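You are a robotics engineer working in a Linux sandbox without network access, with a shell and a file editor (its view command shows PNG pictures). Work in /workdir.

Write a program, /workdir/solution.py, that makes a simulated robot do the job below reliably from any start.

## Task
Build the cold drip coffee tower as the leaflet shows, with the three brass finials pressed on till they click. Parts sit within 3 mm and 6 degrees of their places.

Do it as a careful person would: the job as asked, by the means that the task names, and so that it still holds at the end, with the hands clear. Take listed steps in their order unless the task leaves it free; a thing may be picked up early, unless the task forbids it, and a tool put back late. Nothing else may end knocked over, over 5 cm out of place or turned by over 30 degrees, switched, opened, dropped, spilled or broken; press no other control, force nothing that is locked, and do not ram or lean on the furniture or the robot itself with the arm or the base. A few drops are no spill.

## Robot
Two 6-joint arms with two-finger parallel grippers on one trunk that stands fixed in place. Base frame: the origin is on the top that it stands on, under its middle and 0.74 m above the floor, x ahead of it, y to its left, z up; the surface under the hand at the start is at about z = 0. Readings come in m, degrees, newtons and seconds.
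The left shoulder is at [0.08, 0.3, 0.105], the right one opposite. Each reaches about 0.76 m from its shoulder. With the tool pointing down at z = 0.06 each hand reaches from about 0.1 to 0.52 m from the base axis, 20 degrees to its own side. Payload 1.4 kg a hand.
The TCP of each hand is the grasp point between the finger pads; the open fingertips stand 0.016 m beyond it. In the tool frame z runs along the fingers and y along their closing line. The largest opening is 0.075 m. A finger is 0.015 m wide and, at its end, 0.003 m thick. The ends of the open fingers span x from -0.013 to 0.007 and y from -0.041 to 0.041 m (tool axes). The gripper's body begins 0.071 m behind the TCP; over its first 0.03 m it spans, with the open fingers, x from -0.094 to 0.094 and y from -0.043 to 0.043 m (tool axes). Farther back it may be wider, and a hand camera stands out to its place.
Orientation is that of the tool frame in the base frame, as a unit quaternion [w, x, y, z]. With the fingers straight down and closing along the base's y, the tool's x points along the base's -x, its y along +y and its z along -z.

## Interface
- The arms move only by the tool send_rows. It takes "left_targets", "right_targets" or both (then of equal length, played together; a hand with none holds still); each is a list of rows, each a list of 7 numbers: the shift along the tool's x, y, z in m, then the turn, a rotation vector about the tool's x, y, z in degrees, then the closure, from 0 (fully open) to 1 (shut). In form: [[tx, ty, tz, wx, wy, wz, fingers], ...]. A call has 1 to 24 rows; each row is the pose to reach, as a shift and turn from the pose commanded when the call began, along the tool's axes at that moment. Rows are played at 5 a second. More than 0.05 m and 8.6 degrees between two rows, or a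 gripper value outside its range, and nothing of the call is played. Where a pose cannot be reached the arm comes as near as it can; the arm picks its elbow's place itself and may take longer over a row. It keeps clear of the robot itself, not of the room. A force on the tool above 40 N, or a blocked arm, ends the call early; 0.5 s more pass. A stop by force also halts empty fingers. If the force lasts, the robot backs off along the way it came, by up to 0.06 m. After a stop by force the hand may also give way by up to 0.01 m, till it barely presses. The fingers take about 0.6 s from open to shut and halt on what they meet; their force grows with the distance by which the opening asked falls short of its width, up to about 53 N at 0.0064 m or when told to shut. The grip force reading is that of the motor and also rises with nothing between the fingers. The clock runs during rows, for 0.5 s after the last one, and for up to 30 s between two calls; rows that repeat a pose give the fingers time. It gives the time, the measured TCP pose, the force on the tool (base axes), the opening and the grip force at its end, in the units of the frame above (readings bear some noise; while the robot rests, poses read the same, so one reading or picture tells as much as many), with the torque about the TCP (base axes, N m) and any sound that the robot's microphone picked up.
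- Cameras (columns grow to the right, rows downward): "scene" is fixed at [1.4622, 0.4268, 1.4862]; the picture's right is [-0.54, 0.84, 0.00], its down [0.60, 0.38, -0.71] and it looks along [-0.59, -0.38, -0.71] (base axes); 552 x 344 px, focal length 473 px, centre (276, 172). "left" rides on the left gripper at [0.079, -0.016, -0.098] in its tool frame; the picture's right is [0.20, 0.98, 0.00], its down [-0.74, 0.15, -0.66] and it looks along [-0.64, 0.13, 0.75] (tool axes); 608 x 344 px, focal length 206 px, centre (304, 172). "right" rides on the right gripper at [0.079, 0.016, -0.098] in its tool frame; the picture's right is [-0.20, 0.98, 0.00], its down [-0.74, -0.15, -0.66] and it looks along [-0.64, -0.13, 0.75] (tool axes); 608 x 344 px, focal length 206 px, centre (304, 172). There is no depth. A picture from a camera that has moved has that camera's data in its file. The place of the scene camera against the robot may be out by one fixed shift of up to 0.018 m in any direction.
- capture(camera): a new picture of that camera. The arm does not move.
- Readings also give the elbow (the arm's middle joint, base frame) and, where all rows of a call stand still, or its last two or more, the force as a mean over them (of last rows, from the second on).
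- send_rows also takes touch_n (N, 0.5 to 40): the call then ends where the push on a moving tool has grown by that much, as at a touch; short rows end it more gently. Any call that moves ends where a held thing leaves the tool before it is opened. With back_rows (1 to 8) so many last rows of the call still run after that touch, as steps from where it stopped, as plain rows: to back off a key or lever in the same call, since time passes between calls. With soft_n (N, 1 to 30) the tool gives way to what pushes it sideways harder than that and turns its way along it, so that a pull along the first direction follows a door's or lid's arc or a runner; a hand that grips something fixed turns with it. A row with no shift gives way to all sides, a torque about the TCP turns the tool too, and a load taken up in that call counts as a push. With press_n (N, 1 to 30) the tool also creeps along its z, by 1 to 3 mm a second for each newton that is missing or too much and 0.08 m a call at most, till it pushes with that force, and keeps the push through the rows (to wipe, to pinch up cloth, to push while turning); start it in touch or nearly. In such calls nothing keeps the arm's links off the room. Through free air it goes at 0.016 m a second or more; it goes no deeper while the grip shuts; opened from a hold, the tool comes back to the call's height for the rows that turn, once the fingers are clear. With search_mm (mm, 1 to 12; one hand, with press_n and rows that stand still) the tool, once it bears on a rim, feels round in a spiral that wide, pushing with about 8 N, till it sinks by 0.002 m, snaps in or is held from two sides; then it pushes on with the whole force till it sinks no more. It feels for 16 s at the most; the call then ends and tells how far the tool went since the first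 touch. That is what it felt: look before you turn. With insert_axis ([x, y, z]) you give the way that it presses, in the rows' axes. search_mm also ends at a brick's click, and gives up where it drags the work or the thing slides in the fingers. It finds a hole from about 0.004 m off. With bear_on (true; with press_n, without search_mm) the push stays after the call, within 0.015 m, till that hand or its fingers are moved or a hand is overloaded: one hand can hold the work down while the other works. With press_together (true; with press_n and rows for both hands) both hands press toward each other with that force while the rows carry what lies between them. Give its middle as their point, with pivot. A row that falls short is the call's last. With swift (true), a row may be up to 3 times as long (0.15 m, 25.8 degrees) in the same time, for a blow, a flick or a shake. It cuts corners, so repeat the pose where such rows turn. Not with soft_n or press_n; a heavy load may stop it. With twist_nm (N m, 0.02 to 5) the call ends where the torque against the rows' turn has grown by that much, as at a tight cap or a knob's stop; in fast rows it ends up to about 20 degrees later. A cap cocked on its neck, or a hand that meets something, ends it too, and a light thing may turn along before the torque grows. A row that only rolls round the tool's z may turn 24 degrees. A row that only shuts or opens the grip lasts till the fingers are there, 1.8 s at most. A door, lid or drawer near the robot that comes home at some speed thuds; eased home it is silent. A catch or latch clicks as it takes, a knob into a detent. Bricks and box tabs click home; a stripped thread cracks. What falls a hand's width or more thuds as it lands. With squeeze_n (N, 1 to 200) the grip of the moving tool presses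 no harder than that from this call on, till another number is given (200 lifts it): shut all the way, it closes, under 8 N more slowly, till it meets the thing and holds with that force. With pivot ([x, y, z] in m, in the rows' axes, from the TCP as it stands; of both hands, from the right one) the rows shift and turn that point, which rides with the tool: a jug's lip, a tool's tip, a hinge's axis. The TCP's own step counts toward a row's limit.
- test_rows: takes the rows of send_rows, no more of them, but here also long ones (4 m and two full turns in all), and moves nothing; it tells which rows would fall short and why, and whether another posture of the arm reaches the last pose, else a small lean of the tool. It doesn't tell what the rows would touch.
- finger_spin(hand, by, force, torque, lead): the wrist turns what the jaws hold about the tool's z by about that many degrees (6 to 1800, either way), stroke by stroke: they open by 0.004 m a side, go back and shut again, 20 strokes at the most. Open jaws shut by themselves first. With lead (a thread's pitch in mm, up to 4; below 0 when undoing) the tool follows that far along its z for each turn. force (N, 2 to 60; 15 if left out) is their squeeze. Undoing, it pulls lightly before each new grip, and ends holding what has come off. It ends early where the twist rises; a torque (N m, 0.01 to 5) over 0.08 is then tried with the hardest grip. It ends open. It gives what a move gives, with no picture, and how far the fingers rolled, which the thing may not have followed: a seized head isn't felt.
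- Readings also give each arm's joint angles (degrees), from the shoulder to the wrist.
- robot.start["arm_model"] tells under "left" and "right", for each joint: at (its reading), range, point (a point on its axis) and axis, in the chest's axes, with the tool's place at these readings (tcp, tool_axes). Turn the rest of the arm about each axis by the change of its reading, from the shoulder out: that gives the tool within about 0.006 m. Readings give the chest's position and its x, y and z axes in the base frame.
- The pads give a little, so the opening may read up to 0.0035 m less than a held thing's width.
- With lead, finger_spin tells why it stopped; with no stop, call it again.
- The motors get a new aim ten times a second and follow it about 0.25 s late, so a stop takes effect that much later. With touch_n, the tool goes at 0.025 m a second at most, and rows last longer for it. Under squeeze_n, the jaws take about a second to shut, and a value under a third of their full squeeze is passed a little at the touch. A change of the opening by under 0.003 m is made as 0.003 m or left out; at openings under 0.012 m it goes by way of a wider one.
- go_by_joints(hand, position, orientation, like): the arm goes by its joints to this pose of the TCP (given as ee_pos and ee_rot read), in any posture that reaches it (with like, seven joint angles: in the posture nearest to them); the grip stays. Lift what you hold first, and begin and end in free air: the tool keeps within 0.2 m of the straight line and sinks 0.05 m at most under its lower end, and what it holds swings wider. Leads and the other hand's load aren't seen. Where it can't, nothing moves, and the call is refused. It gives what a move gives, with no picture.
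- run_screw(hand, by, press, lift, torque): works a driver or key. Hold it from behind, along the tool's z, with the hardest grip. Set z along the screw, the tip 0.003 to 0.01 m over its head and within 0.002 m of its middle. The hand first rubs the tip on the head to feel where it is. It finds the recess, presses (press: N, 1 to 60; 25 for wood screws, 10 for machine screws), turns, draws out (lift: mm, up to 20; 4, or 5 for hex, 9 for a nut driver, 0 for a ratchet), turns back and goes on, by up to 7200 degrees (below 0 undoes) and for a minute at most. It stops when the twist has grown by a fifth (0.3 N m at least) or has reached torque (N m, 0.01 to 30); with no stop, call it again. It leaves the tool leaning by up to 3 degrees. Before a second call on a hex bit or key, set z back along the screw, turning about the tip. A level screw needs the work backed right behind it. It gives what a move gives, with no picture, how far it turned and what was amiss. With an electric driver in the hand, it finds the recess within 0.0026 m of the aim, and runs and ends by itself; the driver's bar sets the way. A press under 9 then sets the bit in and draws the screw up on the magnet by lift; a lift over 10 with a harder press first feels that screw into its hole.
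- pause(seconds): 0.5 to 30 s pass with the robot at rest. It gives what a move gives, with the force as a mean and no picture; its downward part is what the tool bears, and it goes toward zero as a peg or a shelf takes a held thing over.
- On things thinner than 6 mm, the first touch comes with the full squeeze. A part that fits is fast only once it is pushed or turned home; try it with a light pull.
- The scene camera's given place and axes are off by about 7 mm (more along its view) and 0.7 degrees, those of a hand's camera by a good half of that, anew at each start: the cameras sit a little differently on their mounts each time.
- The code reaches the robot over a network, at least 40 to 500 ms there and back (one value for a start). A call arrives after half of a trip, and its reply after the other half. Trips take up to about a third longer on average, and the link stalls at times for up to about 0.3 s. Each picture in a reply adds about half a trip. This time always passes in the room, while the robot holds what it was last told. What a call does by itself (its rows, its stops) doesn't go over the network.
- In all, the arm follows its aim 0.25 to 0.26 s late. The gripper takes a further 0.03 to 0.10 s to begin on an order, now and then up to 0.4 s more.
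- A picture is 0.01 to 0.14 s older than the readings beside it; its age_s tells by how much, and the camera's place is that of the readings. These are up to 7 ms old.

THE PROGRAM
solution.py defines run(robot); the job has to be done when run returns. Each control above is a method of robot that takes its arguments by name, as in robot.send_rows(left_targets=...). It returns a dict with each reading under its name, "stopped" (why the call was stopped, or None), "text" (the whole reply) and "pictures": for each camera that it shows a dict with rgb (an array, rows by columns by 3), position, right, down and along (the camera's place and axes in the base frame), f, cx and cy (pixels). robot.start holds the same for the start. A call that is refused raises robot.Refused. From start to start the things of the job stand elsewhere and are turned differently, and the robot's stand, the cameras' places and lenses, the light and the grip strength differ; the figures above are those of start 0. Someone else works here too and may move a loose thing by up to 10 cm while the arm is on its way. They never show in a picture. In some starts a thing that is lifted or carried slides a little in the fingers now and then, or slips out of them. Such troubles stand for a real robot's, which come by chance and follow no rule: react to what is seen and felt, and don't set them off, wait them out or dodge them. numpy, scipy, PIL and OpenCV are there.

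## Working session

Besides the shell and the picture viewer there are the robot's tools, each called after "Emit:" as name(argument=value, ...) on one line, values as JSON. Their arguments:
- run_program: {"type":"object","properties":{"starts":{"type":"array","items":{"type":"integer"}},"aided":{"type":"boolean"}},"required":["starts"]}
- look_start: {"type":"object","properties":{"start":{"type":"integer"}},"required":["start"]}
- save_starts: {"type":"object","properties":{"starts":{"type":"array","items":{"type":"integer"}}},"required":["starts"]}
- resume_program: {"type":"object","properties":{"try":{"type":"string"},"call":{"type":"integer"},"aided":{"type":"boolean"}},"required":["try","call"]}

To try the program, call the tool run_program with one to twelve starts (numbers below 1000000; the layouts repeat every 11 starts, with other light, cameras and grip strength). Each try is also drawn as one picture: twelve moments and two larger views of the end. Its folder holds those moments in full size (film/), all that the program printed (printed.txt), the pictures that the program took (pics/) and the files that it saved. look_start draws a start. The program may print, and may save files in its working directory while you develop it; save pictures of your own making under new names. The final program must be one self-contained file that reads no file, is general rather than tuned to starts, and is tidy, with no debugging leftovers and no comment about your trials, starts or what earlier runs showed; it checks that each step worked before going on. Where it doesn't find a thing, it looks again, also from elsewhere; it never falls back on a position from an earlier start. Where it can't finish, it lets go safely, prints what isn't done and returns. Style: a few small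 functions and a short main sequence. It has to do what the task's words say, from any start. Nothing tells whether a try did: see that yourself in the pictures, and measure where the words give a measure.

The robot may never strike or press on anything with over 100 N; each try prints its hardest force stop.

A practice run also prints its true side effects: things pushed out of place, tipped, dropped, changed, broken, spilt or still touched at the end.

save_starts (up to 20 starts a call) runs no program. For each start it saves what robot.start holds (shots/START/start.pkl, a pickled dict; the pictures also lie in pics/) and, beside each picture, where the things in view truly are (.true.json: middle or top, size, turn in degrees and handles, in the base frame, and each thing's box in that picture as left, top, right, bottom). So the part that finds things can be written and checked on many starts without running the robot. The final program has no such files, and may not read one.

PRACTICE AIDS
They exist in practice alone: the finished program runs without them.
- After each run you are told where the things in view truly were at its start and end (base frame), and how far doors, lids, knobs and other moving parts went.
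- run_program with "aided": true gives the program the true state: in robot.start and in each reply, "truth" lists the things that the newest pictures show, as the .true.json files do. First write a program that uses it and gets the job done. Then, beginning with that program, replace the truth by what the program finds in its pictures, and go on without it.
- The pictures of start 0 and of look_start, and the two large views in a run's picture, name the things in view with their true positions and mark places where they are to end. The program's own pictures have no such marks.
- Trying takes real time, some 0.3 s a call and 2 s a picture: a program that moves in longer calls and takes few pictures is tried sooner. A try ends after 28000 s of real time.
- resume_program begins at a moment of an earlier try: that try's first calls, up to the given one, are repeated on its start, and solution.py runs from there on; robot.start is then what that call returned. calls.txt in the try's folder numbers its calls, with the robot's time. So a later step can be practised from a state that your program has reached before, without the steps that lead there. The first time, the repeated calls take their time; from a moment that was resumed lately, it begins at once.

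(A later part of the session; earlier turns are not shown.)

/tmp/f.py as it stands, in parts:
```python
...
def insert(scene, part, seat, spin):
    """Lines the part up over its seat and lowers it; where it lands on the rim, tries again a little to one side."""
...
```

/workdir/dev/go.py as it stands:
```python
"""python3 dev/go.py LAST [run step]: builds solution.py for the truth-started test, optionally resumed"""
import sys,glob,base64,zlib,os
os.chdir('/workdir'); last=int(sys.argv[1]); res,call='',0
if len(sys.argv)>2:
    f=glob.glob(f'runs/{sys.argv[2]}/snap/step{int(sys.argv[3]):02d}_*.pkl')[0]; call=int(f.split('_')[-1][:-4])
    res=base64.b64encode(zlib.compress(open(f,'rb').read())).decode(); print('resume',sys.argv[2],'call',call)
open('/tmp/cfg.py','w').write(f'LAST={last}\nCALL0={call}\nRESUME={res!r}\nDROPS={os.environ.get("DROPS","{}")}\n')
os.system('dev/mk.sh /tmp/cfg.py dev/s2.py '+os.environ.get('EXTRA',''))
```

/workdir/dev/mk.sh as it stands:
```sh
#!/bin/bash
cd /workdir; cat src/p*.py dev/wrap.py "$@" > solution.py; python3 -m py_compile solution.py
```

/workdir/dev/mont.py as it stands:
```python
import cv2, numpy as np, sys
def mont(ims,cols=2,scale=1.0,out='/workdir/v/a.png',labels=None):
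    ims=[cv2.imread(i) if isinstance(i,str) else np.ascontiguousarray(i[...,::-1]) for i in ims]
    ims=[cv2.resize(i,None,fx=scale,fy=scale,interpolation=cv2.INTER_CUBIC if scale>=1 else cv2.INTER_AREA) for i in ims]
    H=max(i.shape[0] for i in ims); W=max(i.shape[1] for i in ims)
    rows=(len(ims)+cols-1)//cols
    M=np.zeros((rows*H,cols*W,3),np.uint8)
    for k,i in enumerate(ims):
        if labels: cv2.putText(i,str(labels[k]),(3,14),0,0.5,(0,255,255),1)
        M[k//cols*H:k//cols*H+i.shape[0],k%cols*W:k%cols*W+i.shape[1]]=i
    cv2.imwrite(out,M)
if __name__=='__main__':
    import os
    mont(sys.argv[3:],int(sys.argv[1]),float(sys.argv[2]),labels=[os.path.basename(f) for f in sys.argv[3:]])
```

View /workdir/v/a.png

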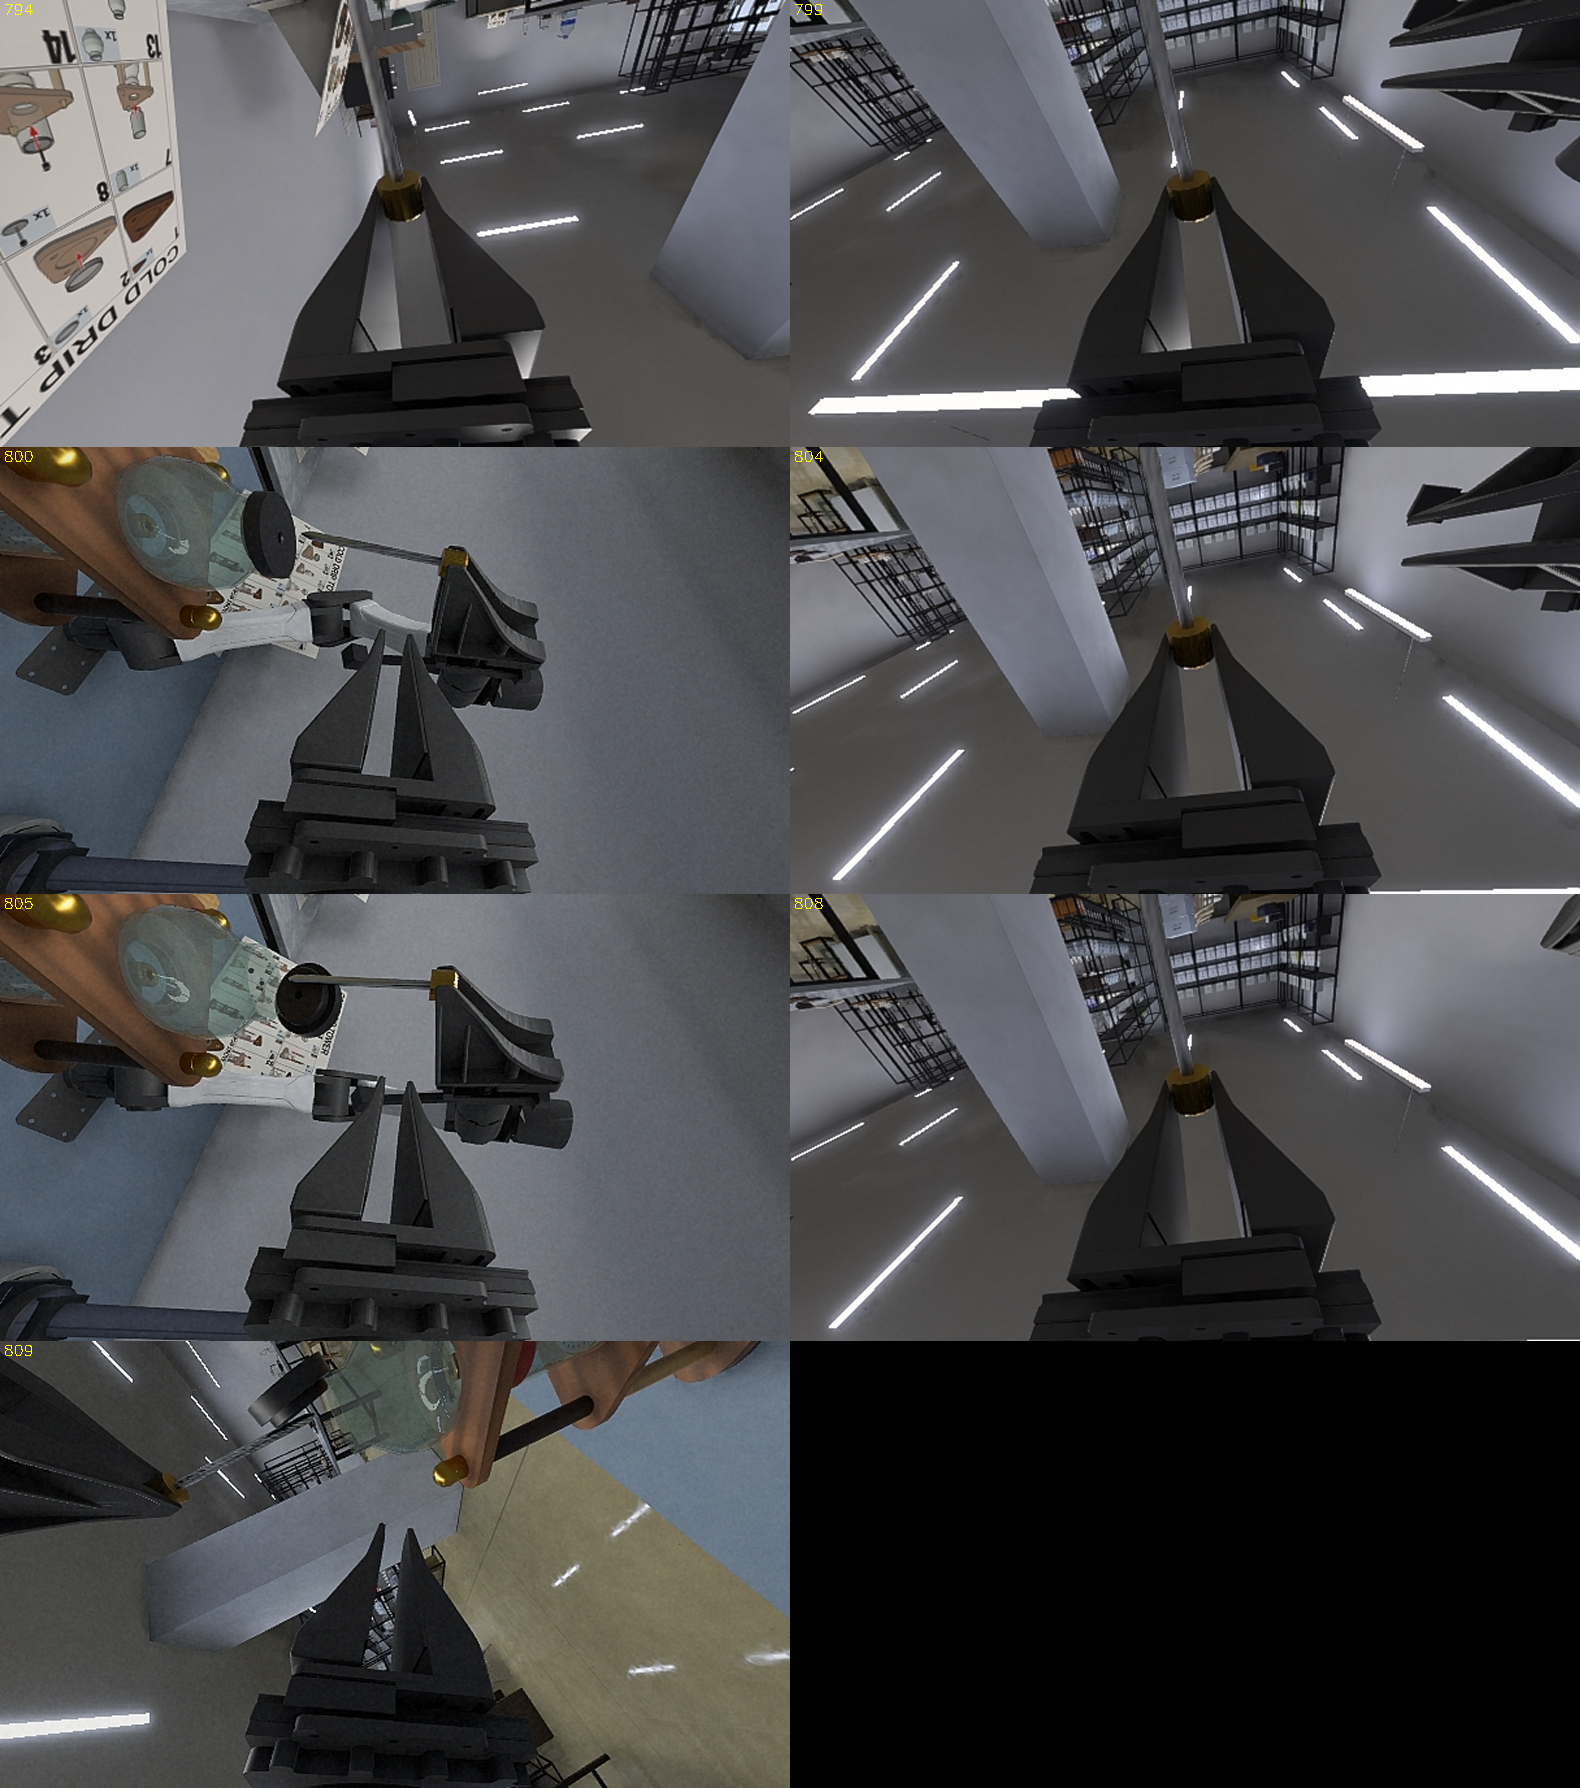

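```bash
cd /workdir; cat > dev/ends.py <<'EOF'
"""python3 dev/ends.py RUNPREFIX: last left-camera picture of each run"""
import sys,glob,os
sys.path.insert(0,'/workdir/dev')
from mont import mont
runs=sorted(glob.glob('/workdir/runs/'+sys.argv[1]+'_start*'),key=lambda r:int(r.split('start')[-1]))
fs=[sorted(glob.glob(r+'/pics/*_left.png'),key=lambda f:int(os.path.basename(f).split('_')[0]))[-1] for r in runs]
mont(fs,3,0.9,labels=[r.split('_')[-1] for r in runs])
EOF
python3 dev/ends.py 048; python3 dev/go.py 20
```

```text
(no output)
```

View /workdir/v/a.png

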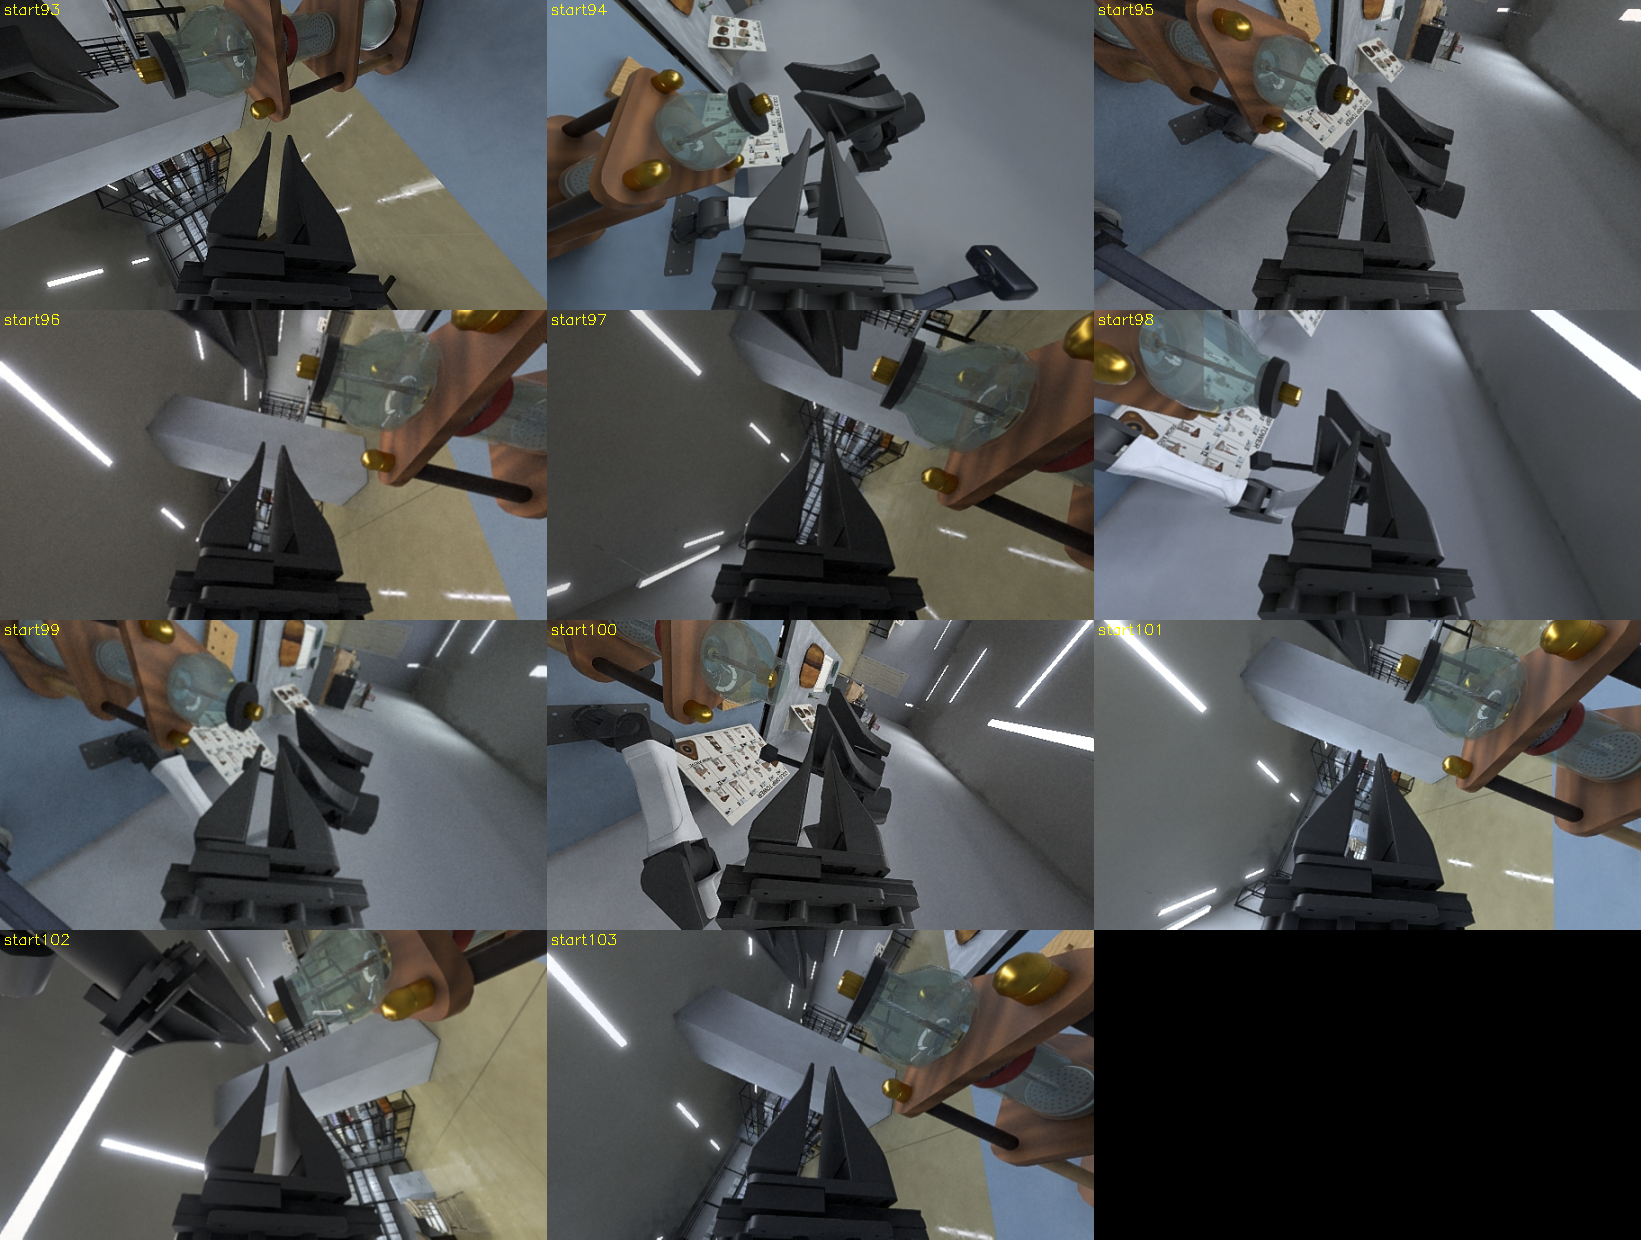

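Emit:
run_program(starts=[100])

```text
start 100: the program ran to its end; ended at 1758 s after 955 calls; force stops 0; side effects: none; picture: runs/049_start100/film.png
truly, at the start (base frame, m): tower base middle [0.219, -0.272, 0.012], turned 81.0 degrees; drip dish middle [0.428, -0.171, 0.008], turned 99.0 degrees; small carafe middle [0.303, -0.104, 0.044], turned 74.0 degrees; white funnel middle [0.204, -0.096, 0.012], turned 115.0 degrees; pale post middle [0.241, -0.617, 0.091], turned 99.0 degrees; dark post middle [0.249, -0.667, 0.091], turned 99.0 degrees; pale post middle [0.191, -0.625, 0.091], turned 99.0 degrees; dark post middle [0.199, -0.675, 0.091], turned 99.0 degrees; pale post middle [0.142, -0.633, 0.091], turned 99.0 degrees; dark post middle [0.15, -0.683, 0.091], turned 99.0 degrees; tower shelf middle [0.403, -0.516, 0.006], turned 101.0 degrees; tower shelf middle [0.165, -0.475, 0.006], turned 93.0 degrees; coffee cylinder middle [0.436, 0.003, 0.048], turned 103.0 degrees; steel filter middle [0.335, 0.007, 0.031], turned 76.0 degrees; red spreader middle [0.189, 0.018, 0.01], turned 89.0 degrees; water globe middle [0.397, 0.11, 0.049], turned 104.0 degrees
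truly, at the end (base frame, m): tower base middle [0.254, -0.258, 0.012], turned 59.0 degrees; drip dish middle [0.268, -0.266, 0.027], turned 90.0 degrees; small carafe middle [0.268, -0.267, 0.066], turned 44.0 degrees; pale post middle [0.21, -0.232, 0.093], turned 165.0 degrees; dark post middle [0.266, -0.336, 0.23], turned -106.0 degrees; pale post middle [0.328, -0.235, 0.093], turned 165.0 degrees; dark post middle [0.328, -0.235, 0.23], turned -121.0 degrees; pale post middle [0.267, -0.335, 0.093], turned -105.0 degrees; dark post middle [0.21, -0.232, 0.23], turned -92.0 degrees; tower shelf middle [0.267, -0.284, 0.282], turned 178.0 degrees; tower shelf middle [0.254, -0.259, 0.155], turned 58.0 degrees; coffee cylinder middle [0.268, -0.268, 0.189], turned 71.0 degrees; steel filter middle [0.269, -0.268, 0.196], turned 46.0 degrees; red spreader middle [0.268, -0.268, 0.239], turned 29.0 degrees; water globe middle [0.268, -0.267, 0.321], turned 57.0 degrees; globe lid middle [0.27, -0.267, 0.372], turned -3.0 degrees
upper shelf: the part has slipped out of the fingers
finial 1: the part has slipped out of the fingers
The tower is built.
cpu 232 real 1110
```

```bash
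cd /workdir; sed -n '/STEP globe/,$p' runs/049_start100/say.txt | cut -c1-200; echo; for r in runs/045_start*; do echo $r; sed -n '/STEP needle/,$p' $r/say.txt | grep -E "hover|near|TROUBLE" | head -4 | cut -c1-200; done
```

```text
[818 1508s 907r] STEP globe
[820 1515s 909r] choose globe [58.      1.1841  0.5663] [0.3985 0.1052 0.    ] 0
[823 1522s 912r] pick [0.61 0.61] [  4.5  -8.8  31.3 -19.8 -17.9  -6.6]
[826 1525s 913r] pick [0.62 0.62] [-0.1 -0.  12.8 10.9 -6.8  6. ]
[831 1532s 916r] closed 0.0477 [-1.5  1.4  2.3  0.9 -0.4 -0.3]
[833 1534s 917r] lifted 0.0477 0.64 [ -1.5  -0.5   2.5 -18.8  19.5   5.8]
[838 1547s 926r] hover [ nan 0.61 0.81 0.62] [ 3.2 -3.4 42.7] 4.5 sd [0.4 0.6 0.3] lag [-0.5 -0.2 -0.1 -2.9 -0.5 -0.8]
[843 1553s 931r] near [0.4  0.54 0.68 0.55] [ 1.8  0.8 19.9] 0.9 sd [0.2 0.5 0.2] lag [-1.  -0.6 -0.  -2.1 -0.9 -1.2]
[848 1558s 935r] near [0.31 0.6  0.69 0.65] [ 0.7  0.3 19.5] 0.3 sd [0.2 0.4 0.2] lag [ 0.1 -0.3 -0.2 -1.5  0.3  0. ]
[851 1562s 940r] slide? [0.54 0.51 0.54 0.56 0.36 0.41 0.31 0.32] 3.0
[851 1562s 940r] down [0.32 0.64 0.46 0.69] [-0.9  2.   1.1] 1.9 sd [0.4 0.5 0.2] lag [ 0.1 -0.5  0.3 -1.3  0.5  0.2]
[855 1568s 945r] after [ nan 0.68 0.56 0.45] [-0.5  0.7 -1.2] 1.6 sd [0.3 0.7 0.3] lag [-0.2 -0.2  0.1 -0.2 -0.2 -0.4]
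[855 1568s 945r] STEP lid
[857 1576s 947r] choose lid [50.      1.1956  0.6683] [0.1955 0.1282 0.    ] 0
[860 1582s 950r] pick [0.7 0.7] [ 2.3 -0.2 30.7  1.6 -6.5 -2.9]
[862 1584s 951r] pick [0.77 0.77] [-0.8  0.3 10.6  4.9 -2.2  0.1]
[864 1588s 952r] closed 0.0548 [-0.6  0.5  0.7  2.6  5.2  3. ]
[866 1590s 954r] lifted 0.0548 0.91 [-0.7  0.2 -0.6 -1.7  4.3  1.2]
[872 1608s 964r] hover [0.72 0.64 0.74 0.76] [-0.7  5.8 30.3] 6.6 sd [0.5 0.4 0.2] lag [-0.8 -0.2  0.1 -0.4 -0.9 -1. ]
[877 1613s 968r] near [0.74 0.87 0.64 0.78] [-0.7 -0.1 10.4] 3.3 sd [0.4 0.2 0.2] lag [-0.2 -0.2  0.  -0.4 -0.2 -0.1]
[880 1616s 973r] down [0.74 0.82 0.48 0.82] [-0.1 -0.2  0.7] 1.3 sd [0.4 0.2 0.2] lag [-0.1 -0.   0.3 -0.1 -0.  -0. ]
[884 1621s 977r] after [0.71 0.97 0.64 0.72] [ 0.2 -0.4 -0.1] 0.4 sd [0.3 0.2 0.2] lag [-0.6  0.5 -1.   0.4 -0.8 -0.4]
[884 1621s 977r] STEP needle
[886 1631s 980r] choose needle [85.      1.1959  0.3394] [ 0.1177 -0.6913  0.0039] 3
[890 1641s 984r] pick [ nan 0.63] [ 0.3 -2.5 40.1  9.5 -6.2 -8.8]
[893 1644s 986r] pick [ nan 0.74] [ 2.7  1.7 15.8  4.  -0.9  1.9]
[896 1648s 987r] closed 0.0187 [-0.6 -0.3 -0.5 -6.6  1.5  1. ]
[900 1654s 991r] rise 22.7 2.1 [1.1, -0.3, -2.4]
[902 1656s 993r] lifted 0.0187 0.67 [ 1.1 -0.1 -0.5  1.   4.1 -2. ]
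[908 1671s 1002r] hover [ nan 0.68 0.9  0.69] [  4.9   1.6 130.1] 4.3 sd [1.  3.8 0.9] lag [ 0.8 -1.3  2.5 -2.7  0.7 -0.9]
[913 1678s 1014r] slide? [0.64 0.63 0.59 0.64 0.52 0.67 0.32 0.19] -1.7
[913 1678s 1014r] near [ nan 0.64 0.32 0.81] [ 29.2  -1.  107.9] 3.6 sd [1.  2.8 1.6] lag [-0.6 -1.1  1.7 -2.8 -0.8 -0.7]
[917 1688s 1034r] near2 [ nan 0.69 0.17 0.85] [ 24.7   0.9 108. ] 3.4 sd [1.1 1.6 0.9] lag [-0.2 -0.8  1.4 -2.  -0.  -0.7]
[922 1693s 1042r] near [ nan 0.6  0.98 0.78] [ -2.2   1.3 107.7] 6.6 sd [1.1 1.8 0.9] lag [ 0.1  0.7 -1.5  0.7  0.3  0.8]
[926 1704s 1048r] near2 [ nan 0.63 0.97 0.9 ] [  0.3   4.4 107.7] 5.5 sd [0.6 0.7 0.7] lag [ 0.7  0.6 -1.4  0.8  0.7  0.9]
[931 1709s 1052r] slide? [0.66 0.65 0.63 0.67 0.59 0.58 0.16 0.17] -0.6
[931 1709s 1052r] near [ nan 0.58 0.95 0.88] [  0.1   5.2 110.4] 7.2 sd [1.4 1.6 0.9] lag [-0.8 -0.  -1.2 -0.3 -1.1 -0.7]
[935 1719s 1058r] near2 [ nan 0.48 0.89 0.83] [  4.7  -0.3 111.4] 6.2 sd [0.7 1.3 0.6] lag [-1.3 -0.8  1.2 -2.4 -1.2 -1.3]
[938 1724s 1064r] down [ nan 0.59 0.79 0.81] [-0.3 -0.1 89.1] 1.2 sd [0.7 1.3 0.6] lag [-0.3 -0.3 -0.1 -1.  -0.2  0.2]
[941 1728s 1077r] down [0.48 0.64 0.79 0.55] [-1.4  0.4 60. ] 2.0 sd [0.3 0.4 0.4] lag [-0.1  0.3 -0.5 -0.9 -0.2 -0.7]
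[944 1733s 1090r] down [0.32 0.58 0.81 0.42] [-1.2 -0.3 34. ] 0.4 sd [0.7 1.3 0.7] lag [ 0.5  0.  -0.2 -0.5  0.6  0.1]
[947 1738s 1101r] down [0.26 0.64 0.83 0.63] [-1.7  0.3  1.3] 0.6 sd [0.9 1.8 1.5] lag [ 0.2 -0.4  0.5 -1.   0.2 -0.3]
[951 1744s 1106r] after [0.48 0.02 0.86 0.69] [ 0.  -1.2 -0.3] 1.0 sd [1.1 2.  0.4] lag [-0.2 -0.1  0.  -1.  -0.1 -0.8]

runs/045_start85
[724 1088s 959r] hover [ nan 0.68 0.9  0.93] [  3.5  -6.9 129. ] 1.2 sd [1.2 2.2 0.8] lag [ 1.7 -0.2  0.5 -1.2  1.8  0. ]
[729 1092s 962r] near [ nan 0.77 0.89 0.87] [  0.4   0.6 107.9] 0.2 sd [0.9 1.8 0.7] lag [ 1.3  0.2 -0.4 -0.5  1.4  0.2]
[733 1100s 969r] near2 [ nan 0.74 0.76 0.6 ] [  1.3   0.  107.2] 0.6 sd [0.5 0.7 0.5] lag [ 1.4  0.2 -0.4 -0.5  1.4  0.2]
[738 1104s 974r] near [ nan 0.77 0.8  0.74] [ -0.9  -3.2 107.7] 0.2 sd [0.6 1.  0.5] lag [ 1.3 -0.2  0.4 -1.   1.2  0.3]
runs/045_start86
[748 1133s 981r] hover [ nan 0.8  0.86 0.86] [  0.1  -1.5 132.5] 0.0 sd [1.3 2.2 0.8] lag [ 0.6 -0.5  0.5 -1.   0.4 -0. ]
[753 1137s 984r] near [ nan 0.78 0.88 0.77] [  0.9   0.1 109.3] 0.2 sd [1.2 2.2 0.6] lag [ 0.8 -0.1 -0.2 -0.7  0.6 -0.1]
[757 1145s 990r] near2 [ nan 0.77 0.76 0.94] [  0.    0.6 109.6] 0.3 sd [0.5 0.6 0.4] lag [ 0.7 -0.1 -0.2 -0.7  0.6 -0.1]
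runs/045_start87
[703 1211s 1016r] hover [ nan 0.72 0.85 0.86] [  2.   -1.4 130. ] 0.1 sd [1.2 2.2 0.8] lag [-0.7  0.8 -1.9  0.2 -0.9 -0. ]
[708 1215s 1021r] near [ nan 0.69 0.82 0.86] [ -0.5  -1.6 108.2] 0.0 sd [1.1 2.1 0.6] lag [-0.8  0.4 -1.1 -0.2 -1.   0. ]
[712 1225s 1028r] near2 [ nan 0.73 0.61 0.85] [ -1.6   0.3 108.7] 0.7 sd [0.4 0.4 0.4] lag [-0.8  0.4 -1.2 -0.2 -1.   0. ]
[717 1229s 1032r] near [ nan 0.73 0.91 0.88] [ -1.5  -0.2 107.8] 0.3 sd [1.1 0.7 0.5] lag [ 0.1  0.3 -1.2 -0.4 -0.2 -0. ]
runs/045_start88
[704 1228s 1034r] hover [ nan 0.86 0.87 0.8 ] [  1.7  -1.2 134. ] 7.2 sd [0.6 3.4 1.4] lag [ 0.4 -0.1  0.1 -0.7 -0.1 -0.3]
[708 1232s 1037r] near [ nan 0.84 0.94 0.85] [ -2.6   0.6 109.4] 0.3 sd [0.4 2.  0.4] lag [-0.3  0.5 -1.2  0.7 -0.5 -0.6]
[711 1236s 1041r] near2 [ nan 0.84 0.86 0.82] [ -1.9   1.  109.5] 0.6 sd [0.3 1.8 0.6] lag [-0.1  0.5 -1.2  0.7 -0.4 -0.6]
[716 1240s 1045r] near [ nan 0.77 0.84 0.72] [  2.2   0.5 109.9] 0.8 sd [0.3 2.1 1. ] lag [-0.4  0.7 -1.5  1.2 -0.5 -1. ]
runs/045_start89
[789 1415s 1101r] hover [ nan 0.51 0.92 0.7 ] [  7.8  -2.3 131.5] 3.0 sd [1.1 2.  1.2] lag [ 0.  -0.4  0.6 -1.5 -0.2 -0.7]
[794 1421s 1108r] near [ nan 0.57 0.95 0.73] [  0.7   2.6 111.1] 0.5 sd [0.9 1.8 1.2] lag [-1.1 -0.6  0.4 -1.6 -1.1 -1. ]
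[798 1430s 1116r] near2 [ nan 0.63 0.93 0.68] [  0.    0.7 109.5] 2.1 sd [0.7 1.  0.5] lag [-0.9 -0.6  0.4 -1.6 -1.  -0.9]
[815 1459s 1171r] near [ nan 0.62 0.35 0.74] [  2.   -0.1 108.8] 0.5 sd [1.2 1.5 0.7] lag [-0.3  0.2 -0.7  0.6 -0.3  0.8]
runs/045_start90
[796 1303s 1099r] hover [ nan 0.74 0.9  0.72] [  5.6   1.6 130.4] 0.3 sd [0.9 2.4 1. ] lag [-0.3  0.1 -0.5 -0.5 -0.5  0. ]
[801 1307s 1103r] near [ nan 0.69 0.88 0.79] [ -0.7  -1.7 108.8] 0.4 sd [0.7 2.1 0.8] lag [ 0.  -0.5  0.6 -1.4  0.   0.1]
[805 1316s 1110r] near2 [ nan 0.68 0.92 0.79] [ -2.   -2.8 108.3] 1.0 sd [0.8 1.  0.5] lag [ 0.  -0.5  0.6 -1.4 -0.1  0.1]
[809 1319s 1113r] near [ nan 0.81 0.96 0.48] [ -0.5   0.8 104.5] 1.0 sd [0.9 1.2 0.5] lag [-1.1 -0.3  0.3 -1.1 -1.4  0.1]
runs/045_start91
[723 1107s 975r] hover [ nan 0.64 0.85 0.7 ] [  0.5   0.4 129.7] 1.1 sd [1.4 2.6 0.8] lag [-0.   0.5 -1.7  0.3 -0.1  0.2]
[727 1110s 979r] near [ nan 0.46 0.85 0.82] [  1.7   1.9 108.3] 1.0 sd [1.2 2.1 0.5] lag [ 0.5  0.6 -1.6 -0.   0.5 -0.1]
[730 1113s 982r] near2 [ nan 0.59 0.78 0.8 ] [  1.1   3.  107.8] 1.3 sd [0.8 1.7 0.4] lag [ 0.5  0.6 -1.6 -0.1  0.5 -0.1]
[734 1116s 985r] near [ nan 0.7  0.83 0.84] [  0.3  -0.2 108.6] 0.2 sd [0.7 1.9 0.4] lag [-0.3  0.3 -0.5 -0.7 -0.3  0. ]
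runs/045_start92
[776 1413s 1111r] hover [ nan 0.76 0.72 0.61] [  1.   -0.9 133.1] 0.6 sd [0.8 2.5 1.2] lag [ 0.6  0.  -0.5 -0.1  0.7  0.1]
[780 1418s 1116r] near [ nan 0.77 0.82 0.73] [ -0.7   0.4 108.3] 0.2 sd [0.5 1.9 0.6] lag [ 1.  -0.9  1.4 -1.9  1.   0.1]
[784 1429s 1123r] near2 [ nan 0.77 0.86 0.77] [ -0.6   1.  106.1] 0.9 sd [0.6 0.9 0.5] lag [ 1.  -0.8  1.2 -1.7  1.   0. ]
[789 1433s 1127r] near [ nan 0.7  0.92 0.77] [  0.5  -1.6 105.7] 0.1 sd [0.8 1.2 0.4] lag [ 0.  -0.3  0.2 -0.9 -0.2  0.1]
```

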